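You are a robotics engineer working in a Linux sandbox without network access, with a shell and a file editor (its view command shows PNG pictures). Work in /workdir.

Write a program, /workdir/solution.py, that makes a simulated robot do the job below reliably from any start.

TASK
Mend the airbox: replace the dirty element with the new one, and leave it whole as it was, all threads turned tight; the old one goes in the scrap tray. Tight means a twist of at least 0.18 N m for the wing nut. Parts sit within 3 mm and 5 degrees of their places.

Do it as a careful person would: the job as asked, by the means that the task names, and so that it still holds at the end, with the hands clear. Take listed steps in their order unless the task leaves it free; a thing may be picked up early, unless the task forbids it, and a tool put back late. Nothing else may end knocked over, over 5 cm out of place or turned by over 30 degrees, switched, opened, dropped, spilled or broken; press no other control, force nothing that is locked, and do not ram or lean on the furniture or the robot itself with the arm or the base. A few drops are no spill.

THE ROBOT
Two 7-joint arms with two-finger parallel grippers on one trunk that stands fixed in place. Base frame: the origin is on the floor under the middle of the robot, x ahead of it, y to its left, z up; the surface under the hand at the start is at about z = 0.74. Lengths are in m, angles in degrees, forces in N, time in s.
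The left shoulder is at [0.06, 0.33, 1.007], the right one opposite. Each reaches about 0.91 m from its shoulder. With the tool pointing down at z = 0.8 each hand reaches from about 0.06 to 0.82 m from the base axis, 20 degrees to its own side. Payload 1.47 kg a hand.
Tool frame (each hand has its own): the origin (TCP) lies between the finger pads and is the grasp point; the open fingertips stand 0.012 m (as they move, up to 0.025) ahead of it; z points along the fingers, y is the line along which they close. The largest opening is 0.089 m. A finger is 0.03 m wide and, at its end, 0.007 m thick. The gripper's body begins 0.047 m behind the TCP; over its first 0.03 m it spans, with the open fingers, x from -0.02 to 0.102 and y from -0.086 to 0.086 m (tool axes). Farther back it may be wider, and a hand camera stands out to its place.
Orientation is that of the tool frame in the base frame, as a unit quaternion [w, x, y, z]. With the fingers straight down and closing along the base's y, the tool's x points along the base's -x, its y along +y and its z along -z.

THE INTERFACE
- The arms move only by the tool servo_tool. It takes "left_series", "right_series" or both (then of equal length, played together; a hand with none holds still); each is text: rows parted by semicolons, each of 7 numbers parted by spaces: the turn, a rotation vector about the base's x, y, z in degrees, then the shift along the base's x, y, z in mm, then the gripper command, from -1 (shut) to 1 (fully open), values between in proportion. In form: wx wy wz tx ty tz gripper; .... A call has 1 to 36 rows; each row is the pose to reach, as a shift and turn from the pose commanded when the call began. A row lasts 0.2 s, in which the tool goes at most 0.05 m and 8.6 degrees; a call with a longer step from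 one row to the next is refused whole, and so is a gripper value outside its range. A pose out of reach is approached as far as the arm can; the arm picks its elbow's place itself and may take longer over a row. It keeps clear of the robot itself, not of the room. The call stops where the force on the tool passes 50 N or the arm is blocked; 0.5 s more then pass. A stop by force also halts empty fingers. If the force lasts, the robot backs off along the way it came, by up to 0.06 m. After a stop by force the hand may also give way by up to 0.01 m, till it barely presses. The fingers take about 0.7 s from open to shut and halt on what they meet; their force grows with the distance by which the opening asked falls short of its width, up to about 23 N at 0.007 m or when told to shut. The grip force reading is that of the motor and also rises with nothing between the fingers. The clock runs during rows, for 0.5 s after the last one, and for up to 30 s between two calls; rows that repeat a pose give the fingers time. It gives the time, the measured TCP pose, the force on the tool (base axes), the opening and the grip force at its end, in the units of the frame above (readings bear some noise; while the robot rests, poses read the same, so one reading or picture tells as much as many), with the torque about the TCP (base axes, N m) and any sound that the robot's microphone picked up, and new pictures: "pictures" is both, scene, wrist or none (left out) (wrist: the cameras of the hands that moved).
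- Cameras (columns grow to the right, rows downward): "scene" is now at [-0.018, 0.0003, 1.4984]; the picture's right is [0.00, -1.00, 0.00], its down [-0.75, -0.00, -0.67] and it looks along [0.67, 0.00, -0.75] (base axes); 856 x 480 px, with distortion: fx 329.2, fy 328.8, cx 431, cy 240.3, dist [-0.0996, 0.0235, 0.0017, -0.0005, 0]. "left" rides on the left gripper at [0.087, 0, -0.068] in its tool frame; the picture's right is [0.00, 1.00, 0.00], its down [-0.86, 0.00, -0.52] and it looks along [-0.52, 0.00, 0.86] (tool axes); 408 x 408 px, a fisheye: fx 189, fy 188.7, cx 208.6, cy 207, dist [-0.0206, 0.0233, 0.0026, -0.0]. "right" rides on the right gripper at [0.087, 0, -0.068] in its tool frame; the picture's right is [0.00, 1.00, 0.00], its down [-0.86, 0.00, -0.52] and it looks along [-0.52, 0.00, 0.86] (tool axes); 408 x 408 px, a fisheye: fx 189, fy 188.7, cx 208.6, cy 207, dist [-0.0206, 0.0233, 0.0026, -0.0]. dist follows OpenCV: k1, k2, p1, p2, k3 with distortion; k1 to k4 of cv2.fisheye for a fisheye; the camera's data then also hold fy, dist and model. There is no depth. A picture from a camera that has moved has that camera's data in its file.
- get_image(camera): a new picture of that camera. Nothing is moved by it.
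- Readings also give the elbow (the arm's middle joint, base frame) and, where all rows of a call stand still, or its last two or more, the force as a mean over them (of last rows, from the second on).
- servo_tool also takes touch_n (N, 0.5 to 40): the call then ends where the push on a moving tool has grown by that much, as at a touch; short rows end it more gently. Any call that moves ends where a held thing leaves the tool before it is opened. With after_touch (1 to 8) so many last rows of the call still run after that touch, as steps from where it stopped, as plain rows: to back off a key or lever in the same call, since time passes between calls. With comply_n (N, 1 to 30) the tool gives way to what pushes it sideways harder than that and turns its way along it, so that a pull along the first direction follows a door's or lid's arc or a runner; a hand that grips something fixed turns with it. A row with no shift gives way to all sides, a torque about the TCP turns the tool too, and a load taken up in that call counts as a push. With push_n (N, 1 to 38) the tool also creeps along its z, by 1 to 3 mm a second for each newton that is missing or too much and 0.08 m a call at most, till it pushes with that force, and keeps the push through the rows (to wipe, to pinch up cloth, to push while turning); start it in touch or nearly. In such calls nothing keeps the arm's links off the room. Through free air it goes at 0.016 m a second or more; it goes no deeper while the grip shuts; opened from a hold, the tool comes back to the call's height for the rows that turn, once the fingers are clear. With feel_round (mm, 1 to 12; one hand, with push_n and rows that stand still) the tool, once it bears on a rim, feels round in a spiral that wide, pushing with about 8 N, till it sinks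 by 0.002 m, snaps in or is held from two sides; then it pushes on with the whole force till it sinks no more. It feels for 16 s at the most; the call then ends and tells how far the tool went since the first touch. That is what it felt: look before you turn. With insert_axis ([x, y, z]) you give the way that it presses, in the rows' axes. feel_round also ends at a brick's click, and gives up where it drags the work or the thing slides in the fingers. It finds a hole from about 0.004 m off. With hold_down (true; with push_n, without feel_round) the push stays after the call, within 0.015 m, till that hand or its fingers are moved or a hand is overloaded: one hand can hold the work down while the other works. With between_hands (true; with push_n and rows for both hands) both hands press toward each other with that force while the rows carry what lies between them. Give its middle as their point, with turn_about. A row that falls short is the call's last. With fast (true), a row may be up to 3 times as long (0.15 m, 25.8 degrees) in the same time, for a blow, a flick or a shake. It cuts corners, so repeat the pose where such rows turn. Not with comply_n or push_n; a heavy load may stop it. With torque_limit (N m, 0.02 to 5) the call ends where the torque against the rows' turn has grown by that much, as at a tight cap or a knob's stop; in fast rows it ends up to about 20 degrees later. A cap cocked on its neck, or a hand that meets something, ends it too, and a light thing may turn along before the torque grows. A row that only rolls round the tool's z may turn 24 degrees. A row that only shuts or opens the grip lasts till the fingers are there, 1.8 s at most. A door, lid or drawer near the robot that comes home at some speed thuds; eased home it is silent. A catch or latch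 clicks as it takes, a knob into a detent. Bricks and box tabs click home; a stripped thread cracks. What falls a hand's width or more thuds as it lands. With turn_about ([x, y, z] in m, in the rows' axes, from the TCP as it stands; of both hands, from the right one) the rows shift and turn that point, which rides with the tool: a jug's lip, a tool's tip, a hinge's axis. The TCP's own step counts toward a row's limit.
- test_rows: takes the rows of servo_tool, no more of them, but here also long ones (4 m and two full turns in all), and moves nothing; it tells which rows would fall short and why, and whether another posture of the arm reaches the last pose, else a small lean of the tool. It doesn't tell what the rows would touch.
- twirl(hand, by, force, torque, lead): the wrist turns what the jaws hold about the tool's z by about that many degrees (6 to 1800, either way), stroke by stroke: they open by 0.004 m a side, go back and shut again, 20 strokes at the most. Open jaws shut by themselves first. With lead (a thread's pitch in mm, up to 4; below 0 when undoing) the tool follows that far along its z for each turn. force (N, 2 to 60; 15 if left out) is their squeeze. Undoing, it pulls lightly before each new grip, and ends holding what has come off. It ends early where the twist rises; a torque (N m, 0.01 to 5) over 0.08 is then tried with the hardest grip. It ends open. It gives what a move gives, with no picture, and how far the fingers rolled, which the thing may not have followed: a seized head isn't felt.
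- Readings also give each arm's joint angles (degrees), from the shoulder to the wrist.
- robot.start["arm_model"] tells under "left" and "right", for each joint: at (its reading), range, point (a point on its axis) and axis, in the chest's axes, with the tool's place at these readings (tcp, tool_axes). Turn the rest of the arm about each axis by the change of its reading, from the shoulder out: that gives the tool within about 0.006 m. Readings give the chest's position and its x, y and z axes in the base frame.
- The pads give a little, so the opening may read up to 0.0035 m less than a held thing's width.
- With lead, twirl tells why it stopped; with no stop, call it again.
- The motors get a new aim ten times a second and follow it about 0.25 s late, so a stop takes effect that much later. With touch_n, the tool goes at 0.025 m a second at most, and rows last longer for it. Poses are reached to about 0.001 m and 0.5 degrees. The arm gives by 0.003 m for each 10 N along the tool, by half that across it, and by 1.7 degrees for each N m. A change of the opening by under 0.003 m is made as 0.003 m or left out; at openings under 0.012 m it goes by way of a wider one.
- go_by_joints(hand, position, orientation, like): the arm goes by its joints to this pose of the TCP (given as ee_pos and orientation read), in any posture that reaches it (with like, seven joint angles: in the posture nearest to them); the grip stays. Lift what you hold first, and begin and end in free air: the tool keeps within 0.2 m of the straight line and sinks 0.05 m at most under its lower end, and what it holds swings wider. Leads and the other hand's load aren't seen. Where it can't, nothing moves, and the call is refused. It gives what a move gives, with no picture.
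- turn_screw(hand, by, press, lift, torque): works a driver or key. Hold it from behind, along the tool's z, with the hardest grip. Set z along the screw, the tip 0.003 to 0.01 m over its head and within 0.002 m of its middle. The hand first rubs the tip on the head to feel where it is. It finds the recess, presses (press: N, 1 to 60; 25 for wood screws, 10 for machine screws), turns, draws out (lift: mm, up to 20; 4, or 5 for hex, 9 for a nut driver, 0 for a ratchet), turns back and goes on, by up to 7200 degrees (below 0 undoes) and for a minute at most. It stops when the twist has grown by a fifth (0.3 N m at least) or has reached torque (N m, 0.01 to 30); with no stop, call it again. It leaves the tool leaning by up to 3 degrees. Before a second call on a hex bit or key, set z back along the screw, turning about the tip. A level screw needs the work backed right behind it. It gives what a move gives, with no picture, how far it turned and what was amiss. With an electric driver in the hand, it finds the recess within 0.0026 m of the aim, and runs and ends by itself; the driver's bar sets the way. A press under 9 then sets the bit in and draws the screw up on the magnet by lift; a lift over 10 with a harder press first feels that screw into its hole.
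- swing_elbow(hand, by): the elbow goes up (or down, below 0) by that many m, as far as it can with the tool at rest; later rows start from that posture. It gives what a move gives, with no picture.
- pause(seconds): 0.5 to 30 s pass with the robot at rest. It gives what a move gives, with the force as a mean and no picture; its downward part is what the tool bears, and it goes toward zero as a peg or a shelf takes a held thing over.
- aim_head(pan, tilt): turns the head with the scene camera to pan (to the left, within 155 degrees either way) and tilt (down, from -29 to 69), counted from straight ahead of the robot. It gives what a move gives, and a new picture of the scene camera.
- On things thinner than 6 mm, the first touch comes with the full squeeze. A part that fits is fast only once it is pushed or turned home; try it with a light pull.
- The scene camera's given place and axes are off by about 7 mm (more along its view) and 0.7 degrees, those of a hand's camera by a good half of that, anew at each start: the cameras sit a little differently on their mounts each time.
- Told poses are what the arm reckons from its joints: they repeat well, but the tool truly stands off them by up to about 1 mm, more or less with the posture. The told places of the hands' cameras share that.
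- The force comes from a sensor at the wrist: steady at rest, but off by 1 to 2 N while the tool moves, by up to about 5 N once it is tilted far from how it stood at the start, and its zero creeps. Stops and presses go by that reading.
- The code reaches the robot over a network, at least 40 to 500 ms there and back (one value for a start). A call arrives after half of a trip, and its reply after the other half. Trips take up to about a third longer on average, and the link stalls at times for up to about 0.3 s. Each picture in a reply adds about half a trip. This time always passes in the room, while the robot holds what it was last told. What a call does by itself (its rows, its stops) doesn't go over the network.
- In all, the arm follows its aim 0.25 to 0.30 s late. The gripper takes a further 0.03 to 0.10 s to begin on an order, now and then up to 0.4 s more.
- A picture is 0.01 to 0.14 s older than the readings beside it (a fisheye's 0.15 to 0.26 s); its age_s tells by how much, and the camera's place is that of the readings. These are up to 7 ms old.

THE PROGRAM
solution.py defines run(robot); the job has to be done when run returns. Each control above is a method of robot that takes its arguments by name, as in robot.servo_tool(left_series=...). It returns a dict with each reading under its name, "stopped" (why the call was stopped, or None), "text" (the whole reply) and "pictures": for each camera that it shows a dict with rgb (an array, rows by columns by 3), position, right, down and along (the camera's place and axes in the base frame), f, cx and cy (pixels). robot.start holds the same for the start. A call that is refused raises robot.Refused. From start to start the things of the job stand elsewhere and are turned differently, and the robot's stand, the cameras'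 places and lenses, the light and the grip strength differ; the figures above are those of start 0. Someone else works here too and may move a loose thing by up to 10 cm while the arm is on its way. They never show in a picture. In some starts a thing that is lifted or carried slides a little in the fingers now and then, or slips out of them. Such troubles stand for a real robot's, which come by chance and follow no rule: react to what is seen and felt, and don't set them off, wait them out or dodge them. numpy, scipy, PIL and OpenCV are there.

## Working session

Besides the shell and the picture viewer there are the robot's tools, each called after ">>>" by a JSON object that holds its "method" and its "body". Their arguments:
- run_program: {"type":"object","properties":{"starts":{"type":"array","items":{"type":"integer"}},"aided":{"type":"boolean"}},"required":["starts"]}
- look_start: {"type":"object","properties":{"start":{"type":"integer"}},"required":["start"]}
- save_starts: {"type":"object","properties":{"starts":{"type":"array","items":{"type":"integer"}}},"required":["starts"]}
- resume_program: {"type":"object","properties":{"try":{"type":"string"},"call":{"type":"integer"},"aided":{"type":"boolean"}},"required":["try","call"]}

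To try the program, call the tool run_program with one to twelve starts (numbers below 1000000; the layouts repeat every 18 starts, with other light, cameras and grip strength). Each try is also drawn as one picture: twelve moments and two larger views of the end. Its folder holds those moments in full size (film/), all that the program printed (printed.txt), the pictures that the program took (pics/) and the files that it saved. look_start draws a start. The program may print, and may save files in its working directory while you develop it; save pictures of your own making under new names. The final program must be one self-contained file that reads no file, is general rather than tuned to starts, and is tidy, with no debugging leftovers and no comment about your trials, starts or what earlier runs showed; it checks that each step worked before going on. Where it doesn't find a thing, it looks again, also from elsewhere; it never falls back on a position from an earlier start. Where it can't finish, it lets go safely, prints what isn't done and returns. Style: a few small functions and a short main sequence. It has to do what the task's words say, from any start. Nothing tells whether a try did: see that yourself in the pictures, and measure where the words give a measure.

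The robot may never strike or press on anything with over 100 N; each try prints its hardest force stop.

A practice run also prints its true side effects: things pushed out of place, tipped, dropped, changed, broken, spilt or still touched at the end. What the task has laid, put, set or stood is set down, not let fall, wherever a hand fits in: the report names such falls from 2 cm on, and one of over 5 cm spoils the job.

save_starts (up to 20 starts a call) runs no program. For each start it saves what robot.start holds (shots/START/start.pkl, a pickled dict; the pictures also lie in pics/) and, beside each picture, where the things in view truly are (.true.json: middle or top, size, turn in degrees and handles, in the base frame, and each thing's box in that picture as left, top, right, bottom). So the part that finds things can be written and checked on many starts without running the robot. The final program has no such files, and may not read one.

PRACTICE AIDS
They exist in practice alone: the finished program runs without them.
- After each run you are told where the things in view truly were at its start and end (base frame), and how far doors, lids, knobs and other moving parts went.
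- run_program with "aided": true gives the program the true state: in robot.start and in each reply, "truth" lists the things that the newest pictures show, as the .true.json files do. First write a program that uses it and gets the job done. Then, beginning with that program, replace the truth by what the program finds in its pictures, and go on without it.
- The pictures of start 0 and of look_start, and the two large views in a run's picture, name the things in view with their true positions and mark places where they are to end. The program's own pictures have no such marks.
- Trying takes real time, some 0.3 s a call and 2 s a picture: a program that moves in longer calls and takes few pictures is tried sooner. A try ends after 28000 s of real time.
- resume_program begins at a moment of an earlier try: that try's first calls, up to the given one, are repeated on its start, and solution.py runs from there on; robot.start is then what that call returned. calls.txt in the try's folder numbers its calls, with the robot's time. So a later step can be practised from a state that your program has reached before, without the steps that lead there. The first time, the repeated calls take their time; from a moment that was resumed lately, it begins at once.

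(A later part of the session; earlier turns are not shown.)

>>> {"method": "run_program", "body": {"starts": [23,11,14,18,20,21,3,5], "aided": true}}

```text
start 23: the program ran to its end; ended at 416 s after 206 calls; force stops 0; side effects: none; picture: runs/024_start23/film.png
truly, at the start (base frame, m): new element middle [0.569, 0.103, 0.764], turned -56.0 degrees; airbox lid middle [0.575, -0.1, 0.839], turned -90.0 degrees; wing nut middle [0.575, -0.1, 0.861], turned -90.0 degrees; dirty element middle [0.575, -0.1, 0.808], turned -90.0 degrees; scrap tray top [0.595, -0.36, 0.744], turned -90.0 degrees
truly, at the end (base frame, m): new element middle [0.569, 0.103, 0.764], turned -56.0 degrees; airbox lid middle [0.575, -0.1, 0.839], turned -90.0 degrees; wing nut middle [0.472, -0.166, 0.753], turned 98.0 degrees; dirty element middle [0.575, -0.1, 0.808], turned -90.0 degrees; scrap tray top [0.595, -0.36, 0.744], turned -90.0 degrees; scrap tray middle [0.595, -0.36, 0.755], turned -90.0 degrees
Trying again: the wing nut slipped out of the fingers
  leaned [365.    0.2 763.8] [  16.   25.    9.  143.  108.   58. -169.]
  J7 153.1 yaw -278 -278 {'name': 'wing nut', 'centre': [0.361, 0.003, 0.746], 'size': [0.038, 0.022, 0.021], 'yaw': 172.0, 'tilt': 116, 'foot_top_z': [0.732, 0.761]}
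  J7 97.7 yaw -257 -257 {'name': 'wing nut', 'centre': [0.399, -0.203, 0.746], 'size': [0.038, 0.022, 0.021], 'yaw': -167.0, 'tilt': 116, 'foot_top_z': [0.732, 0.761]}
  J7 110.0 yaw -276 -276 {'name': 'wing nut', 'centre': [0.417, -0.252, 0.746], 'size': [0.038, 0.022, 0.021], 'yaw': 174.0, 'tilt': 116, 'foot_top_z': [0.732, 0.761]}
EXC Mishap('stopped in row 12 (right hand): the held thing left the tool; the commanded pose is now the measured one')

start 11: the program ran to its end; ended at 539 s after 239 calls; force stops 0; side effects: cleaner nut is still touched; picture: runs/024_start11/film.png
truly, at the start (base frame, m): new element middle [0.591, 0.254, 0.764], turned -47.0 degrees; airbox lid middle [0.575, -0.05, 0.839], turned -90.0 degrees; wing nut middle [0.575, -0.05, 0.861], turned -90.0 degrees; dirty element middle [0.575, -0.05, 0.808], turned -90.0 degrees; scrap tray top [0.595, -0.31, 0.744], turned -90.0 degrees
truly, at the end (base frame, m): new element middle [0.591, 0.254, 0.764], turned -47.0 degrees; airbox lid middle [0.575, -0.05, 0.839], turned -90.0 degrees; wing nut middle [0.355, -0.138, 0.747], turned -72.0 degrees; dirty element middle [0.575, -0.05, 0.808], turned -90.0 degrees; scrap tray top [0.595, -0.31, 0.744], turned -90.0 degrees; scrap tray middle [0.595, -0.31, 0.755], turned -90.0 degrees
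  leaned [365.3   0.  763.1] [  47.   27.  -22.  144.  113.   70. -165.]
  J7 137.8 yaw -272 -272 {'name': 'wing nut', 'centre': [0.365, 0.004, 0.746], 'size': [0.038, 0.022, 0.021], 'yaw': 178.0, 'tilt': 116, 'foot_top_z': [0.732, 0.761]}
  J7 26.1 yaw -163 -163 {'name': 'wing nut', 'centre': [0.313, -0.095, 0.746], 'size': [0.038, 0.022, 0.021], 'yaw': -73.0, 'tilt': 116, 'foot_top_z': [0.732, 0.761]}
  J7 -76.8 yaw -75 -75 {'name': 'wing nut', 'centre': [0.359, -0.156, 0.746], 'size': [0.038, 0.022, 0.021], 'yaw': 15.0, 'tilt': 116, 'foot_top_z': [0.732, 0.761]}
  J7 15.3 yaw -163 -163 {'name': 'wing nut', 'centre': [0.355, -0.138, 0.746], 'size': [0.038, 0.022, 0.021], 'yaw': -73.0, 'tilt': 116, 'foot_top_z': [0.732, 0.761]}

start 14: the program ran to its end; ended at 327 s after 153 calls; force stops 0; side effects: none; picture: runs/024_start14/film.png
truly, at the start (base frame, m): new element middle [0.687, 0.383, 0.764], turned -96.0 degrees; airbox lid middle [0.675, 0.1, 0.839], turned -90.0 degrees; wing nut middle [0.675, 0.1, 0.861], turned -90.0 degrees; dirty element middle [0.675, 0.1, 0.808], turned -90.0 degrees; scrap tray top [0.695, -0.16, 0.744], turned -90.0 degrees
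truly, at the end (base frame, m): new element middle [0.687, 0.383, 0.764], turned -96.0 degrees; airbox lid middle [0.675, 0.1, 0.839], turned -90.0 degrees; wing nut middle [0.461, -0.003, 0.75], turned -170.0 degrees; dirty element middle [0.675, 0.1, 0.808], turned -90.0 degrees; scrap tray top [0.695, -0.16, 0.744], turned -90.0 degrees; scrap tray middle [0.695, -0.16, 0.755], turned -90.0 degrees
  leaned [ 465.2 -120.6  763.6] [  -2.   51.   43.  112.   96.   28. -160.]
  J7 139.8 yaw 284 284 {'name': 'wing nut', 'centre': [0.463, -0.123, 0.746], 'size': [0.038, 0.022, 0.021], 'yaw': 14.0, 'tilt': 116, 'foot_top_z': [0.732, 0.761]}
EXC Mishap('stopped in row 7 (left hand): the held thing left the tool; the commanded pose is now the measured one')

start 18: the program ran to its end; ended at 528 s after 231 calls; force stops 0; side effects: cleaner nut is still touched; picture: runs/024_start18/film.png
truly, at the start (base frame, m): new element middle [0.581, 0.298, 0.764], turned -45.0 degrees; airbox lid middle [0.675, 0.05, 0.839], turned -90.0 degrees; wing nut middle [0.675, 0.05, 0.861], turned -90.0 degrees; dirty element middle [0.675, 0.05, 0.808], turned -90.0 degrees; scrap tray top [0.695, -0.21, 0.744], turned -90.0 degrees; scrap tray middle [0.695, -0.21, 0.755], turned -90.0 degrees
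truly, at the end (base frame, m): new element middle [0.581, 0.298, 0.764], turned -45.0 degrees; airbox lid middle [0.675, 0.05, 0.839], turned -90.0 degrees; wing nut middle [0.475, -0.096, 0.747], turned -83.0 degrees; scrap tray top [0.695, -0.21, 0.744], turned -90.0 degrees; scrap tray middle [0.695, -0.21, 0.755], turned -90.0 degrees
  leaned [ 465.2 -120.6  763.6] [  -3.   51.   44.  112.   96.   28. -160.]
  J7 125.4 yaw 269 269 {'name': 'wing nut', 'centre': [0.467, -0.123, 0.746], 'size': [0.038, 0.022, 0.021], 'yaw': -1.0, 'tilt': 116, 'foot_top_z': [0.732, 0.761]}
  J7 -121.8 yaw 23 23 {'name': 'wing nut', 'centre': [0.459, 0.024, 0.746], 'size': [0.038, 0.022, 0.021], 'yaw': 113.0, 'tilt': 116, 'foot_top_z': [0.732, 0.761]}
  J7 65.6 yaw 214 214 {'name': 'wing nut', 'centre': [0.521, -0.081, 0.746], 'size': [0.038, 0.022, 0.021], 'yaw': -56.0, 'tilt': 116, 'foot_top_z': [0.732, 0.761]}
  J7 42.1 yaw 186 186 {'name': 'wing nut', 'centre': [0.475, -0.096, 0.746], 'size': [0.038, 0.022, 0.021], 'yaw': -84.0, 'tilt': 116, 'foot_top_z': [0.732, 0.761]}

start 20: the program ran to its end; ended at 384 s after 151 calls; force stops 0; side effects: none; picture: runs/024_start20/film.png
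truly, at the start (base frame, m): new element middle [0.621, 0.196, 0.764], turned -143.0 degrees; airbox lid middle [0.575, 0.0, 0.839], turned -90.0 degrees; wing nut middle [0.575, 0.0, 0.861], turned -90.0 degrees; dirty element middle [0.575, 0.0, 0.808], turned -90.0 degrees; scrap tray top [0.595, -0.26, 0.744], turned -90.0 degrees
truly, at the end (base frame, m): new element middle [0.621, 0.196, 0.764], turned -143.0 degrees; airbox lid middle [0.575, 0.0, 0.839], turned -90.0 degrees; wing nut middle [0.296, -0.047, 0.746], turned -33.0 degrees; dirty element middle [0.575, 0.0, 0.808], turned -90.0 degrees; scrap tray top [0.595, -0.26, 0.744], turned -90.0 degrees; scrap tray middle [0.595, -0.26, 0.755], turned -90.0 degrees
  leaned [365.   -0.4 764.3] [  42.   26.  -17.  144.  112.   68. -165.]
  J7 137.0 yaw -269 -269 {'name': 'wing nut', 'centre': [0.364, 0.003, 0.746], 'size': [0.038, 0.022, 0.021], 'yaw': -179.0, 'tilt': 116, 'foot_top_z': [0.732, 0.761]}
EXC Mishap('stopped in row 28 (right hand): the held thing left the tool; the commanded pose is now the measured one')

start 21: the program ran to its end; ended at 457 s after 231 calls; force stops 0; side effects: cleaner nut is still touched; picture: runs/024_start21/film.png
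truly, at the start (base frame, m): new element middle [0.702, 0.337, 0.764], turned 47.0 degrees; airbox lid middle [0.575, 0.1, 0.839], turned -90.0 degrees; wing nut middle [0.575, 0.1, 0.861], turned -90.0 degrees; dirty element middle [0.575, 0.1, 0.808], turned -90.0 degrees; scrap tray top [0.595, -0.16, 0.744], turned -90.0 degrees; scrap tray middle [0.595, -0.16, 0.755], turned -90.0 degrees
truly, at the end (base frame, m): new element middle [0.702, 0.337, 0.764], turned 47.0 degrees; airbox lid middle [0.575, 0.1, 0.839], turned -90.0 degrees; wing nut middle [0.378, -0.081, 0.746], turned -103.0 degrees; scrap tray top [0.595, -0.16, 0.744], turned -90.0 degrees; scrap tray middle [0.595, -0.16, 0.755], turned -90.0 degrees
  leaned [ 364.1 -121.   763.5] [   5.   40.   38.  127.  119.   36. -175.]
  J7 149.5 yaw 274 274 {'name': 'wing nut', 'centre': [0.363, -0.127, 0.746], 'size': [0.038, 0.022, 0.021], 'yaw': 4.0, 'tilt': 116, 'foot_top_z': [0.732, 0.761]}
  J7 -74.8 yaw 67 67 {'name': 'wing nut', 'centre': [0.35, 0.071, 0.746], 'size': [0.038, 0.022, 0.021], 'yaw': 157.0, 'tilt': 116, 'foot_top_z': [0.732, 0.761]}
  J7 21.4 yaw 161 161 {'name': 'wing nut', 'centre': [0.358, 0.043, 0.746], 'size': [0.038, 0.022, 0.021], 'yaw': -109.0, 'tilt': 116, 'foot_top_z': [0.732, 0.761]}
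  J7 33.3 yaw 168 168 {'name': 'wing nut', 'centre': [0.378, -0.081, 0.746], 'size': [0.038, 0.022, 0.021], 'yaw': -102.0, 'tilt': 116, 'foot_top_z': [0.732, 0.761]}

start 3: the program ran to its end; ended at 398 s after 202 calls; force stops 0; side effects: none; picture: runs/024_start3/film.png
truly, at the start (base frame, m): new element middle [0.702, 0.337, 0.764], turned 47.0 degrees; airbox lid middle [0.575, 0.1, 0.839], turned -90.0 degrees; wing nut middle [0.575, 0.1, 0.861], turned -90.0 degrees; dirty element middle [0.575, 0.1, 0.808], turned -90.0 degrees; scrap tray top [0.595, -0.16, 0.744], turned -90.0 degrees; scrap tray middle [0.595, -0.16, 0.755], turned -90.0 degrees; leaflet middle [0.857, -0.012, 0.873], turned -101.0 degrees
truly, at the end (base frame, m): wing nut middle [0.395, -0.096, 0.746], turned -141.0 degrees; dirty element middle [0.575, 0.1, 0.808], turned -90.0 degrees; scrap tray top [0.595, -0.16, 0.744], turned -90.0 degrees; scrap tray middle [0.595, -0.16, 0.755], turned -90.0 degrees
  leaned [ 365.2 -120.2  764. ] [  21.   34.   21.  129.  120.   46. -169.]
  J7 141.0 yaw 271 271 {'name': 'wing nut', 'centre': [0.364, -0.123, 0.746], 'size': [0.038, 0.022, 0.021], 'yaw': 1.0, 'tilt': 116, 'foot_top_z': [0.732, 0.761]}
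  J7 -64.7 yaw 73 73 {'name': 'wing nut', 'centre': [0.364, 0.01, 0.746], 'size': [0.038, 0.022, 0.021], 'yaw': 163.0, 'tilt': 116, 'foot_top_z': [0.732, 0.761]}
  J7 -6.8 yaw 129 129 {'name': 'wing nut', 'centre': [0.373, -0.068, 0.746], 'size': [0.038, 0.022, 0.021], 'yaw': -141.0, 'tilt': 116, 'foot_top_z': [0.732, 0.761]}
EXC Mishap('stopped in row 5 (left hand): the held thing left the tool; the commanded pose is now the measured one')

start 5: the program ran to its end; ended at 466 s after 229 calls; force stops 0; side effects: cleaner nut is still touched; picture: runs/024_start5/film.png
truly, at the start (base frame, m): new element middle [0.569, 0.103, 0.764], turned -56.0 degrees; airbox lid middle [0.575, -0.1, 0.839], turned -90.0 degrees; wing nut middle [0.575, -0.1, 0.861], turned -90.0 degrees; dirty element middle [0.575, -0.1, 0.808], turned -90.0 degrees; scrap tray top [0.595, -0.36, 0.744], turned -90.0 degrees; scrap tray middle [0.595, -0.36, 0.755], turned -90.0 degrees
truly, at the end (base frame, m): new element middle [0.569, 0.103, 0.764], turned -56.0 degrees; airbox lid middle [0.575, -0.1, 0.839], turned -90.0 degrees; wing nut middle [0.361, -0.062, 0.746], turned 18.0 degrees; dirty element middle [0.575, -0.1, 0.808], turned -90.0 degrees; scrap tray top [0.595, -0.36, 0.744], turned -90.0 degrees; scrap tray middle [0.595, -0.36, 0.755], turned -90.0 degrees
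  leaned [365.1  -0.3 763.3] [  15.   25.   10.  143.  108.   57. -169.]
  J7 146.6 yaw -271 -271 {'name': 'wing nut', 'centre': [0.363, 0.002, 0.746], 'size': [0.038, 0.022, 0.021], 'yaw': 179.0, 'tilt': 116, 'foot_top_z': [0.732, 0.761]}
  J7 137.2 yaw -293 -293 {'name': 'wing nut', 'centre': [0.382, -0.191, 0.746], 'size': [0.038, 0.022, 0.021], 'yaw': 157.0, 'tilt': 116, 'foot_top_z': [0.732, 0.761]}
  J7 123.9 yaw -259 -259 {'name': 'wing nut', 'centre': [0.328, -0.081, 0.746], 'size': [0.038, 0.022, 0.021], 'yaw': -169.0, 'tilt': 116, 'foot_top_z': [0.732, 0.761]}
  J7 -70.0 yaw -73 -73 {'name': 'wing nut', 'centre': [0.361, -0.062, 0.746], 'size': [0.038, 0.022, 0.021], 'yaw': 17.0, 'tilt': 116, 'foot_top_z': [0.732, 0.761]}
```

```bash
cd /workdir; ls; ls dev; ls runs | tail -30; wc -l dev/main.py
```

```text
dev
pics
runs
shots
solution.py
start0
aided1.py
all0.png
all1.png
data.py
e1.py
e2.py
e3.py
e4.py
e5.py
e6.py
e7.py
geo.py
harness.py
hue.py
lib0.py
m.png
m2.png
main.py
main_012.py
mont.py
mounts.pkl
rp.py
sh.sh
t1.py
t2.py
t3.py
t4.py
t5.py
t6.py
t7.py
t8.py
test_cal.py
test_conf.py
test_nut.py
test_round.py
v2.py
vis.py
z.png
013_start9
014_start11
014_start12
014_start13
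014_start14
014_start15
014_start16
014_start17
014_start18
014_start20
014_start21
014_start23
014_start24
015_start23
016_start16
017_start16
018_start16
019_start16
020_start16
021_start16
022_start13
023_start13
024_start11
024_start14
024_start18
024_start20
024_start21
024_start23
024_start3
024_start5
749 dev/main.py
```

```bash
cd /workdir; sed -n 1,400p dev/main.py
```

```text
"""Mends the airbox: nut and lid off, dirty element to the scrap tray, new element, lid and nut on.

Lengths are in m and angles in degrees. A thing's foot is the middle of its underside.
"""
from dataclasses import dataclass

import cv2
import numpy as np
from scipy.ndimage import gaussian_filter, gaussian_filter1d, map_coordinates
from scipy.optimize import least_squares
from scipy.spatial.transform import Rotation

UP = np.array([0.0, 0.0, 1.0])
TRIES = 8  # rounds allowed for each step
TRAVEL = 0.19  # height of the hand over the bench at which a load clears the stud
REACH = 0.68  # from the shoulder, with the fingers straight down
PLAY = 0.021  # how much wider than a thing the fingers open
LID_TOUCH = 0.1158  # height of the hand over the bench when open fingertips rest on the fitted lid
PINCH = 0.038  # height of the hand over the nut's foot when it holds the flats of the wings
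PITCH = 0.001
THREAD = 0.006  # how far the nut travels on the stud
TIGHT = 0.4  # N m
CELL = 0.003  # grid of the colour search
NEAR = 0.012  # reach of the search for a thing that should not have moved


class Mishap(Exception):
    """Something went wrong that another round may put right."""


def heading(angle):
    angle = np.radians(angle)
    return np.stack([np.cos(angle), np.sin(angle), 0 * angle], -1)


def apart(a, b):
    """Distance as seen from above."""
    return np.linalg.norm((a - b)[..., :2], axis=-1)


def fingers_down(yaw, lean=0):
    """The hand's orientation; a lean swings the fingers toward the camera's side."""
    return Rotation.from_euler("yz", [180 + lean, yaw], degrees=True)


# Seeing


class View:
    """A picture and its camera; mount is the camera's shift and turn from its told place."""

    def __init__(self, picture, mount=np.zeros(6)):
        told = np.array([picture["right"], picture["down"], picture["along"]])
        self.picture, self.rgb = picture, picture["rgb"].astype(np.float32)
        self.origin = picture["position"] + mount[:3] @ told
        self.axes = Rotation.from_rotvec(mount[3:]).as_matrix() @ told

    def project(self, points):
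        lens, k = self.picture, self.picture["dist"]
        local = (points - self.origin) @ self.axes.T
        off = np.linalg.norm(local[..., :2], axis=-1, keepdims=True) + 1e-12
        angle = np.arctan2(off, local[..., 2:])
        if lens["model"] == "fisheye":
            xy = local[..., :2] / off * angle * np.polyval([*k[::-1], 1], angle**2)
        else:
            r, skew = np.tan(np.minimum(angle, 1.2)), np.array([k[3], k[2]])
            xy = local[..., :2] / off * r
            xy = xy * (np.polyval([k[4], k[1], k[0], 1], r**2) + 2 * (xy @ skew)[..., None]) + skew * r**2
        return xy * [lens["f"], lens["fy"]] + [lens["cx"], lens["cy"]]

    def coloured(self, hues):
        """The pixels in a range of hues, or the black ones if there is no range."""
        hue, strength, value = cv2.split(cv2.cvtColor(cv2.GaussianBlur(self.rgb, (3, 3), 0), cv2.COLOR_RGB2HSV))
        if hues is None:
            return np.float32(value < 0.35 * np.percentile(value, 75))
        return np.float32(((hue - hues[0]) % 360 < hues[1] - hues[0]) & (strength > 0.5) & (value > 35))


def sample(image, pixels):
    return map_coordinates(image, [pixels[..., 1], pixels[..., 0]], order=1)


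def grid(half, step):
    ticks = np.arange(-round(half / step), round(half / step) + 1) * step
    return np.stack(np.meshgrid(ticks, ticks, [0], indexing="ij"), -1)[:, :, 0]


def match(view, thing, around, reach, levels):
    """Where the thing's colour best fills its outline, as (score, foot, index of the outline)."""
    mask, outlines = view.coloured(thing.hues), thing.outlines()
    margin, best = len(outlines[0]) // 2, (0, around, 0)
    for level in levels:
        feet = grid(reach + margin * CELL, CELL) + [*around[:2], level]
        plan = sample(mask, view.project(feet + thing.mark * UP))
        for index, inside in enumerate(outlines):
            pattern = np.float32(inside / inside.sum() - ~inside / (~inside).sum())
            fit = cv2.matchTemplate(plan, pattern, cv2.TM_CCORR)
            i, j = np.unravel_index(fit.argmax(), fit.shape)
            if fit[i, j] > best[0]:
                best = fit[i, j], feet[i + margin, j + margin], index
    return best


def posed(points, pose):
    """A part's own points in the room; the pose is its foot and its tilt about x and y (radians)."""
    return pose[:3] + points @ Rotation.from_rotvec([*pose[3:], 0]).as_matrix().T


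def rim_edges(view, part, pose, reach):
    """Colour edges near a round part's rims: rows of (point of the part, pixel, outward normal)."""
    image = -view.rgb.max(2) if part.hues is None else view.rgb[..., 0] - view.rgb[..., 1]
    angles, steps, edges = np.arange(0, 360, 3.0), np.arange(-reach, reach + 0.1, 0.25), []
    for radius, side in part.rims():
        points = radius * heading(angles) + part.mark * UP
        wall_shows = side * ((view.origin - posed(points, pose)) * heading(angles)).sum(1) > 0
        points[wall_shows, 2] -= part.skirt
        pixels = view.project(posed(points, pose))
        along = view.project(posed(points + 0.001 * heading(angles + 90), pose)) - pixels
        normal = side * along[:, ::-1] * [-1, 1] / np.linalg.norm(along, axis=1, keepdims=True)
        profile = sample(image, pixels[:, None] + steps[:, None] * normal[:, None])
        fall = -4 * gaussian_filter1d(profile, 3, order=1, mode="nearest")
        peak, height = steps[fall.argmax(1), None], fall.max(1, keepdims=True)
        weight = np.maximum(fall - 0.6 * height, 1e-9) * (abs(steps - peak) < 2)
        pixels += (weight @ steps / weight.sum(1))[:, None] * normal
        edges.append(np.c_[points, pixels, normal][((height > 6) & (abs(peak) < reach))[:, 0]])
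    return np.vstack(edges)


def misfit(view, pose, edges):
    return ((view.project(posed(edges[:, :3], pose)) - edges[:, 3:5]) * edges[:, 5:]).sum(1)


def fit_rims(view, part, foot):
    """The pose of a round part near this foot, and the share of its rims that the picture bears out."""
    start = pose = np.r_[foot, 0, 0]
    for reach in (10, 6, 3, 3):
        edges = rim_edges(view, part, pose, reach)
        pose = least_squares(lambda p: np.r_[misfit(view, p, edges), (p - start) * [50, 50, 50, 20, 20]],
                             pose, loss="cauchy", f_scale=reach / 6, x_scale=[1, 1, 1, 10, 10]).x
    return pose, (abs(misfit(view, pose, edges)) < 0.7).sum() / (120 * len(part.rims()))


def calibrate(pictures, lid, level):
    """From pictures taken round the lid: the camera's mount and the lid's foot, whose level is known."""
    def pose(x):
        return np.r_[x[6:], level, 0, 0]

    def errors(x):
        return np.concatenate([misfit(View(p, x[:6]), pose(x), e) for p, e in zip(pictures, edges)])

    feet = [match(View(p), lid, lid.foot, 0.06, [level])[1] for p in pictures]
    x = np.r_[np.zeros(6), np.mean(feet, 0)[:2]]
    for reach in (14, 7, 3, 3):
        edges = [rim_edges(View(p, x[:6]), lid, pose(x), reach) for p in pictures]
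        x = least_squares(lambda x: np.r_[errors(x), 100 * x[:6]], x,
                          loss="cauchy", f_scale=reach / 6, x_scale=0.001).x
    if (abs(errors(x)) < 0.7).sum() < 60 * len(pictures):
        raise Mishap("the views of the lid do not agree")
    return x[:6], pose(x)[:3]


def dark_hole(view, around, reach):
    """The darkest spot with bare metal all round it, and its contrast."""
    points = grid(reach + 0.005, 0.0005) + around
    pixels = view.project(points)
    most, least = (gaussian_filter(sample(image, pixels), 1.5) for image in (view.rgb.max(2), view.rgb.min(2)))
    metal = least * (least > 0.6 * most)
    ring = np.min([np.roll(metal, np.rint(10 * heading(a)[:2]).astype(int), (0, 1)) for a in range(0, 360, 30)], 0)
    fit, points = gaussian_filter((ring - most) / (ring + 20), 1)[10:-10, 10:-10], points[10:-10, 10:-10]
    near = apart(points, points.reshape(-1, 3)[fit.argmax()]) < 0.003
    weight = np.maximum(fit - 0.7 * fit.max(), 1e-9) * near
    return np.tensordot(weight, points, 2) / weight.sum(), fit.max()


def wing_angle(views, foot):
    """The direction of the nut's wings: that in which their outline lies on edges in the pictures."""
    angles, score = np.arange(0, 360, 2.0), 0
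    outline = np.array([(9, 15), (12, 21), (14, 21), (16, 21), (18, 18), (19, 15), (18, 11)]) / 1000
    points = np.array([foot + r * heading(angles) + face * heading(angles + 90) + z * UP
                       for r, z in outline for face in (-0.0025, 0.0025)])
    for view in views:
        smooth = gaussian_filter(np.log(view.rgb + 20), (0.7, 0.7, 0))
        slope = np.sqrt(np.square(np.gradient(smooth, axis=(0, 1))).sum((0, 3)))
        score += np.log(sample(slope, view.project(points)) + 0.02).mean(0).reshape(2, -1).sum(0)
    return angles[gaussian_filter1d(score, 2, mode="wrap").argmax()]


# The things


@dataclass(eq=False)
class Thing:
    """Sizes of a thing, and where it was last seen."""

    name: str
    outer: float  # radius
    mark: float  # height over the foot of the rim or hole that it is known by
    grip: float = 0  # height of the hand over the foot
    width: float = 0  # between the fingers
    seat: float = 0  # height of the foot over the bench when on the airbox
    hues: tuple = None
    inner: float = 0  # radius of an element's bore
    skirt: float = 0  # how far the rim's colour runs down the side
    foot: np.ndarray = None
    tilt: tuple = (0, 0)
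    angle: float = 0

    def lean(self):
        return np.degrees(np.hypot(*self.tilt))

    def sag(self):
        return self.outer * np.sin(np.hypot(*self.tilt))

    def grip_yaw(self, arm):
        return arm.facing(self.foot)

    def grip_point(self, arm, yaw):
        """Where the hand takes it: in the middle, or by the near wall of an element."""
        wall = (self.inner + self.outer) / 2 if self.inner else 0
        return posed(wall * heading(yaw + 90 * arm.side) + self.grip * UP, np.r_[self.foot, self.tilt])


class Round(Thing):
    def rims(self):
        return [(self.outer, 1), (self.inner, -1)] if self.inner else [(self.outer, 1)]

    def outlines(self):
        r = np.linalg.norm(grid(self.outer + 0.012, CELL), axis=-1)
        return [(r >= self.inner) & (r <= self.outer)]

    def haunts(self, axis, around):
        return [(around, 0.16, axis[2] + np.arange(0, self.seat + 0.04, 0.0145))]

    def recognise(self, view, around, reach, levels):
        score, foot, _ = match(view, self, around, reach, levels)
        pose, support = fit_rims(view, self, foot)
        if min(score, support) < (0.35 if reach > NEAR else 0.2):
            return False
        self.foot, self.tilt = pose[:3], tuple(pose[3:])
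        return True


class Tray(Thing):
    HALF, FLOOR = 0.1, 0.004

    def outlines(self):
        points = grid(0.15, CELL)
        return [(abs(points @ heading(np.array([a, a + 90])).T) < self.HALF).all(-1) for a in range(0, 90, 5)]

    def haunts(self, axis, around):
        return [(around, 0.16, [axis[2]])]

    def recognise(self, view, around, reach, levels):
        score, foot, index = match(view, self, around, reach, levels)
        if score < 0.3:
            return False
        self.foot, self.angle = foot, 5 * index
        return True

    def contains(self, part):
        offset = heading(self.angle + np.array([0, 90])) @ (part.foot - self.foot)
        return max(abs(offset)) < self.HALF - part.outer and part.lean() < 5


class Nut(Thing):
    on_thread = True

    def grip_yaw(self, arm):
        """The fingers close on the tips of the wings, which leaves the hole in view."""
        return arm.side * (45 + (arm.side * (self.angle + 90) - 45) % 180)

    def haunts(self, axis, around):
        """On the stud, on the lid or on the bench."""
        return [(axis, 0.003, [axis[2] + 0.12]), (axis, 0.07, [axis[2] + 0.095]), (around, 0.16, [axis[2]])]

    def recognise(self, view, around, reach, levels):
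        hole, contrast = dark_hole(view, np.r_[around[:2], levels[0] + self.mark], reach)
        if contrast < 0.3:
            return False
        self.foot = hole - self.mark * UP
        self.angle = wing_angle([view], self.foot)
        return True


# Moving


class Arm:
    """One arm, and what it holds."""

    def __init__(self, robot, name, bench):
        self.robot, self.name, self.readings = robot, name, robot.start
        self.side = 1 if name == "left" else -1
        self.shoulder = np.array([0.06, 0.33 * self.side, 0])
        self.mount = np.zeros(6)
        self.axis = bench * UP  # where the stud's axis meets the bench, as this arm reckons it
        self.aim, self.opening = self.position, 0.089  # what it was last told
        self.held = self.offset = self.held_width = None

    def read(self, key):
        return np.array(self.readings[f"{self.name}_{key}"])

    @property
    def position(self):
        return self.read("ee_pos")

    @property
    def orientation(self):
        return Rotation.from_quat(np.roll(self.read("orientation"), -1))

    @property
    def yaw(self):
        """The hand's turn about the vertical, counted on past half a turn as the wrist joint is."""
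        x, y, _ = self.orientation.apply([0, 1, 0])
        rough = self.side * (self.read("joint angles")[6] + 150)
        return rough + (np.degrees(np.arctan2(-x, y)) - rough + 180) % 360 - 180

    def facing(self, point):
        """The yaw at which the fingers close along the line from the shoulder to the point."""
        x, y, _ = point - self.shoulder
        return np.degrees(np.arctan2(y, x)) + 90 * self.side

    def within(self, point, reach=REACH):
        excess = max(1 - reach / apart(point, self.shoulder), 0)
        return point - excess * (point - self.shoulder) * [1, 1, 0]

    def picture(self):
        return self.robot.get_image(camera=self.name)["pictures"][self.name]

    def view(self):
        return View(self.picture(), self.mount)

    def play(self, rows, **guard):
        """Runs rows of (turn, shift in mm) and tells whether the guard ended them."""
        text = ";".join(" ".join(f"{v:.3f}" for v in (*row, self.opening / 0.0445 - 1)) for row in rows)
        self.readings = self.robot.servo_tool(**{f"{self.name}_series": text}, **guard)
        stopped, thing = self.readings["stopped"], self.held
        self.aim = self.position if stopped or "push_n" in guard else self.aim + np.array(rows[-1][3:]) / 1000
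        if thing:
            thing.foot = self.position + self.orientation.apply(self.offset)
            if "left the tool" in (stopped or "") or self.read("opening") < 0.75 * self.held_width:
                self.held = None
                raise Mishap(f"the {thing.name} slipped out of the fingers")
        if stopped and not guard:
            raise Mishap(stopped)
        return bool(stopped)

    def go(self, point, yaw=None, lean=0, step=0.035, **guard):
        shift, turn = point - self.aim, 0 if yaw is None else yaw - self.yaw
        tip = (fingers_down(self.yaw, lean) * self.orientation.inv()).as_rotvec()
        count = int(np.ceil(max(np.linalg.norm(shift) / step, np.linalg.norm([turn, *np.degrees(tip)]) / 8.2, 1)))
        rows = [np.r_[(Rotation.from_euler("z", turn * f, degrees=True) * Rotation.from_rotvec(tip * f))
                      .as_rotvec(degrees=True), 1000 * f * shift] for f in np.arange(1, count + 1) / count]
        stopped = self.play(rows + rows[-1:], **guard)
        if np.linalg.norm(self.position - self.aim) > 0.01:
            self.aim = self.position
            raise Mishap(f"the {self.name} hand fell short")
        return stopped

    def tuck(self):
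        """Brings the elbow up if it has strayed sideways, where it could meet a wall."""
        if abs((self.read("elbow") - self.shoulder) @ heading(self.facing(self.position))) > 0.05:
            self.readings = self.robot.swing_elbow(hand=self.name, by=0.2)

    def rise(self, level=0):
        level = max(level, self.axis[2] + TRAVEL)
        if level > self.position[2] + 0.003:
            self.go(np.r_[self.aim[:2], level], step=0.02)
        self.tuck()

    def travel(self, point, yaw, opening=None):
        """Up, across and down to the point."""
        self.rise(point[2])
        self.opening = opening or self.opening
        self.go(np.r_[point[:2], max(point[2], self.aim[2])], yaw, step=0.02 if self.held else 0.035)
        self.tuck()
        if point[2] < self.position[2] - 0.003:
            self.go(point, yaw, step=0.025)

    def roll(self, by, **guard):
        """Turns about the vertical and follows the thread."""
        count = int(np.ceil(abs(by) / 7))
        return self.play([f * np.array([0, 0, by, 0, 0, by / 0.36 * PITCH])
                          for f in np.arange(1, count + 1) / count], **guard)

    def jaws(self, opening):
        self.opening = opening
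        self.play([np.zeros(6)])

    def hold(self, thing):
        self.offset = self.orientation.inv().apply(thing.foot - self.position)
        self.held, self.held_width = thing, self.read("opening")

    def release(self):
        self.held = None
        self.jaws(min(self.read("opening") + PLAY, 0.089))

    def rest(self):
        home = np.array([0.35, 0.38 * self.side, self.axis[2] + 0.36])
        if apart(home, self.position) > 0.01:
```

```bash
cd /workdir; sed -n 400,800p dev/main.py
```

```text
        if apart(home, self.position) > 0.01:
            self.travel(np.r_[self.aim[:2], self.axis[2] + 0.29], self.facing(self.aim), 0.089)
            self.go(home, self.facing(home))
            self.tuck()


class Shop:
    """The robot and all that it knows of the bench."""

    def __init__(self, robot, bench=0.74):
        self.robot, self.arms = robot, [Arm(robot, name, bench) for name in ("left", "right")]
        element = dict(outer=0.07, inner=0.0495, mark=0.048, grip=0.051, width=0.021, seat=0.044)
        self.new = Round("new element", hues=(13, 38), skirt=0.004, **element)
        self.old = Round("dirty element", skirt=0.048, **element)
        self.lid = Round("lid", 0.076, mark=0.006, grip=0.035, width=0.039, seat=0.087, hues=(-15, 13), skirt=0.006)
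        self.nut = Nut("wing nut", 0.019, mark=0.0105, grip=0.028, width=0.038, seat=0.111)
        self.tray = Tray("scrap tray", 0.13, mark=0.025, hues=(38, 68))
        self.airbox = bench * UP

    def arm_for(self, *points):
        """The arm best placed for these points; the other one gets out of the way."""
        arm, other = sorted(self.arms, key=lambda a: apart(np.array(points), a.shoulder).max())
        other.rest()
        return arm


def overviews(shop):
    yield View(shop.robot.get_image(camera="scene")["pictures"]["scene"])
    for arm in shop.arms:
        yield arm.view()
    for pan in (25, -25, 0):
        yield View(shop.robot.aim_head(pan=pan, tilt=48)["pictures"]["scene"])


def scan(levels, views):
    """Searches the whole bench for things, each at its level, and returns those that no view showed."""
    missing = list(levels)
    for view in views:
        for thing in list(missing):
            score, foot, _ = match(view, thing, np.array([0.55, 0, 0]), 0.6, [levels[thing]])
            if score > 0.55:
                thing.foot = foot
                missing.remove(thing)
        if not missing:
            break
    return missing


def find(shop, arm, thing):
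    """Looks for a thing from above where it last was, then from round about, then over the whole bench."""
    last = thing.foot
    for shift in ([0, 0, 0], [-0.1, 0, 0], [-0.03, 0.12, 0], [-0.03, -0.12, 0]):
        yaw = arm.facing(last + shift)
        over = np.r_[(thing.grip_point(arm, yaw) + shift)[:2], arm.axis[2] + TRAVEL]
        arm.travel(arm.within(over), yaw, None if arm.held else thing.width + PLAY)
        view = arm.view()
        if any(thing.recognise(view, *haunt) for haunt in thing.haunts(arm.axis, last + shift)):
            return
    if thing is not shop.nut:
        arm.rest()
        scan({thing: arm.axis[2]}, overviews(shop))
    raise Mishap(f"the {thing.name} is not where it was")


def confirm(arm, thing):
    """Looks again at a thing that should not have moved."""
    last = thing.foot
    if not thing.recognise(arm.view(), last, NEAR, [last[2]]) or apart(thing.foot, last) > 0.007:
        raise Mishap(f"the {thing.name} has moved")


def grasp(arm, thing):
    yaw = thing.grip_yaw(arm)
    arm.travel(thing.grip_point(arm, yaw) + 0.045 * UP, yaw, thing.width + PLAY)
    confirm(arm, thing)
    yaw += (thing.grip_yaw(arm) - yaw + 90) % 180 - 90
    if arm.go(thing.grip_point(arm, yaw), yaw, step=0.005, touch_n=5):
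        raise Mishap(f"the fingers met something on the way to the {thing.name}")
    confirm(arm, thing)
    arm.jaws(0)
    if abs(arm.read("opening") - thing.width) > 0.005:
        raise Mishap(f"the fingers missed the {thing.name}")
    confirm(arm, thing)
    arm.hold(thing)


def carry(arm, foot, yaw):
    """Brings the held thing to just over a place."""
    arm.travel(foot - fingers_down(yaw).apply(arm.offset) + (0.033 + arm.held.sag()) * UP, yaw)


def lower(arm, foot, feel=False):
    """Lowers the held thing till it bears. If asked, it feels for a seat that it has not sunk into."""
    thing = arm.held
    arm.go(foot - arm.orientation.apply(arm.offset) - 0.008 * UP, step=0.003, touch_n=3)
    if feel and thing.foot[2] > foot[2] + 0.002:
        arm.play(np.zeros((3, 6)), push_n=5, feel_round=4)
        arm.go(arm.aim - 0.008 * UP, step=0.001, touch_n=3)
    if thing.foot[2] > foot[2] + 0.012 + thing.sag():
        raise Mishap(f"the {thing.name} came down on something")


def free_spot(shop, arm, thing):
    """The place in front of the airbox that leaves this thing most room."""
    others = [(t.foot, t.outer) for t in (shop.new, shop.old, shop.lid, shop.nut, shop.tray) if t is not thing]
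    radius = 0.21
    if thing is shop.nut:
        radius = 0.27
        others.append((free_spot(shop, arm, shop.lid), shop.lid.outer))
    spots = [arm.within(spot, 0.6) for spot in arm.axis + radius * heading(np.arange(135, 226, 3.0))]
    return max(spots, key=lambda spot: min(apart(spot, foot) - outer for foot, outer in others))


def set_aside(shop, arm):
    """Sets the held thing down on free bench."""
    scan({t: arm.axis[2] for t in (shop.new, shop.tray) if t is not arm.held}, [next(overviews(shop))])
    spot = free_spot(shop, arm, arm.held)
    by_flats = arm.held_width < 0.01
    carry(arm, spot, 150 * arm.side if by_flats else arm.facing(spot))
    lower(arm, spot)
    arm.release()


def on_bench(arm, thing):
    return thing.foot[2] < arm.axis[2] + 0.008 and apart(thing.foot, arm.axis) > 0.18


# The wing nut


def stroke(arm, nut, sense, **guard):
    """Takes the wings by their flats and turns them up to half a turn (sense 1 undoes)."""
    end = 150 * arm.side + 90 * sense
    by = sense * (10 + (sense * (end - nut.angle) - 10) % 180)
    arm.opening = nut.width + PLAY
    arm.go(np.r_[arm.axis[:2], nut.foot[2] + PINCH], end - by)
    arm.jaws(0)
    if not 0.002 < arm.read("opening") < 0.01:
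        raise Mishap("the fingers missed the wings")
    before, yaw = arm.position, arm.yaw
    stopped = arm.roll(by, **guard)
    if abs(arm.yaw - yaw) > 160:
        arm.axis[:2] = (before + arm.position + 2 * arm.axis)[:2] / 4  # the hand has swung round the stud
    nut.angle, nut.foot = arm.yaw, np.r_[arm.axis[:2], nut.foot[2] + (arm.yaw - yaw) / 360 * PITCH]
    return stopped


def comes_off(arm):
    """Pulls lightly at the nut."""
    level = arm.position[2]
    arm.play([[0, 0, 0, 0, 0, 5]] * 2)
    return arm.position[2] > level + 0.002 and arm.read("ft_force")[2] > -3 and arm.read("opening") > 0.002


def face_wings(arm, nut):
    """Looks at the nut on the stud from two sides for the direction of its wings."""
    views = []
    for yaw in (110, 170):
        arm.travel(arm.axis + TRAVEL * UP, yaw * arm.side, nut.width + PLAY)
        views.append(arm.view())
    nut.angle = wing_angle(views, nut.foot)


def unscrew(arm, nut):
    """Turns the nut till it comes off, and keeps hold of it."""
    face_wings(arm, nut)
    for _ in range(24):
        stroke(arm, nut, 1)
        if comes_off(arm):
            nut.on_thread, nut.foot = False, arm.position - PINCH * UP
            return arm.hold(nut)
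        arm.jaws(nut.width + PLAY)
    raise Mishap("the wing nut does not come off")


def start_thread(arm, nut):
    """Feels the held nut onto the stud and turns it till the thread has taken."""
    start = arm.axis + (nut.seat + THREAD) * UP
    carry(arm, start, 150 * arm.side + 90)
    lower(arm, start, feel=True)
    arm.roll(-180)
    if comes_off(arm):
        raise Mishap("the thread has not taken")
    arm.release()
    nut.on_thread, nut.foot = True, start - PITCH / 2 * UP


def screw_down(arm, nut):
    """Turns the nut down, the last bit in small steps, and tells whether it got tight."""
    face_wings(arm, nut)
    for _ in range(24):
        if stroke(arm, nut, -1, torque_limit=0.15):
            for _ in range(10):
                arm.roll(-2.5)
                if arm.read("torque")[2] > TIGHT:
                    arm.release()
                    return True
            nut.angle = arm.yaw
        arm.jaws(nut.width + PLAY)
        nut.foot[2] = max(nut.foot[2], arm.axis[2] + nut.seat)
    return False


# The steps. Each is called round after round until it finds its work done and returns True.


def tour(shop, arm):
    """Pictures of the lid from several sides and heights."""
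    stand, pictures = arm.within(shop.airbox, 0.64), []
    arm.rise()
    for turn, height in ((0, 0.23), (0, 0.165), (90, 0.165), (90, 0.23), (180, 0.19)):
        arm.go(stand + height * UP, arm.facing(stand) + turn * arm.side)
        pictures.append(arm.picture())
    return pictures


def survey(shop):
    """Finds the things, sets both hand cameras right on the lid and takes the lid's height by touch."""
    lid, bench, tours = shop.lid, shop.airbox[2], {}
    for arm in shop.arms:
        arm.rest()
    for thing in scan({lid: bench + lid.seat, shop.new: bench, shop.tray: bench}, overviews(shop)):
        raise Mishap(f"the {thing.name} is not to be seen")
    shop.airbox[:2] = lid.foot[:2]
    lead = shop.arm_for(shop.airbox)
    for arm in sorted(shop.arms, key=lambda a: a is lead):
        tours[arm] = tour(shop, arm)
        if arm is not lead:
            arm.rest()
    _, foot = calibrate(tours[lead], lid, bench + lid.seat)
    lead.travel(foot + 0.05 * UP, lead.yaw, lid.width + PLAY)
    if not lead.go(foot + 0.01 * UP, step=0.003, touch_n=3):
        raise Mishap("the fingers did not feel the lid")
    shop.airbox[2] = lead.position[2] - LID_TOUCH
    for arm in shop.arms:
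        arm.mount, lid.foot = calibrate(tours[arm], lid, shop.airbox[2] + lid.seat)
        arm.axis = lid.foot - lid.seat * UP
    for part in (shop.old, shop.nut):
        part.foot = lead.axis + part.seat * UP
    return True


def remove_nut(shop):
    nut, arm = shop.nut, shop.arm_for(shop.airbox)
    if nut.on_thread:
        unscrew(arm, nut)
    else:
        find(shop, arm, nut)
        if on_bench(arm, nut):
            return True
        grasp(arm, nut)
    set_aside(shop, arm)


def remove_lid(shop):
    lid, arm = shop.lid, shop.arm_for(shop.airbox)
    find(shop, arm, lid)
    if on_bench(arm, lid):
        return True
    grasp(arm, lid)
    set_aside(shop, arm)


def scrap_element(shop):
    old, tray = shop.old, shop.tray
    arm = shop.arm_for(old.foot, tray.foot)
    find(shop, arm, old)
    if old.foot[2] < tray.foot[2] + tray.FLOOR + 0.006:
        find(shop, arm, tray)
        if tray.contains(old):
            return True
    grasp(arm, old)
    find(shop, arm, tray)
    carry(arm, tray.foot + tray.FLOOR * UP, arm.facing(tray.foot))
    lower(arm, tray.foot + tray.FLOOR * UP)
    arm.release()


def fit(shop, part):
    arm = shop.arm_for(part.foot, shop.airbox)
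    seat = arm.axis + part.seat * UP
    find(shop, arm, part)
    if apart(part.foot, seat) < 0.003 and part.foot[2] < seat[2] + 0.002 and part.lean() < 1.5:
        return True
    grasp(arm, part)
    carry(arm, seat, arm.facing(seat))
    confirm(arm, part)
    arm.hold(part)
    if part.lean() > 5:
        raise Mishap(f"the {part.name} hangs askew in the fingers")
    lower(arm, seat, feel=True)
    arm.release()


def fasten_nut(shop):
    nut = shop.nut
    arm = shop.arm_for(nut.foot, shop.airbox)
    if not nut.on_thread:
        find(shop, arm, nut)
        grasp(arm, nut)
        start_thread(arm, nut)
    if screw_down(arm, nut) and nut.foot[2] < arm.axis[2] + nut.seat + 2 * PITCH:
        return True
    unscrew(arm, nut)
    raise Mishap("the wing nut did not go down on the lid")


def let_go(shop):
    """Sets down whatever a hand still holds, and opens and lifts the hands."""
    for arm in shop.arms:
        if arm.held:
            set_aside(shop, arm)
        elif arm.opening == 0:
            arm.release()
        arm.rise()


def persist(shop, step, *arguments):
    for _ in range(TRIES):
        try:
            let_go(shop)
            if step(shop, *arguments):
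                return True
        except (Mishap, shop.robot.Refused) as trouble:
            print(f"Trying again: {trouble}")
    return False


def withdraw(shop):
    for arm in shop.arms:
        arm.rest()
    return True


def run(robot):
    shop = Shop(robot)
    steps = [
        ("find the airbox, the new element and the tray", survey),
        ("take off the wing nut", remove_nut),
        ("take off the lid", remove_lid),
        ("put the dirty element in the scrap tray", scrap_element),
        ("fit the new element", fit, shop.new),
        ("fit the lid", fit, shop.lid),
        ("turn the wing nut tight", fasten_nut),
    ]
    while steps and persist(shop, *steps[0][1:]):
        steps.pop(0)
    if not persist(shop, withdraw):
        steps.append(("take the hands away",))
    print("Not done: " + "; ".join(step[0] for step in steps) if steps else "The airbox is mended.")
```

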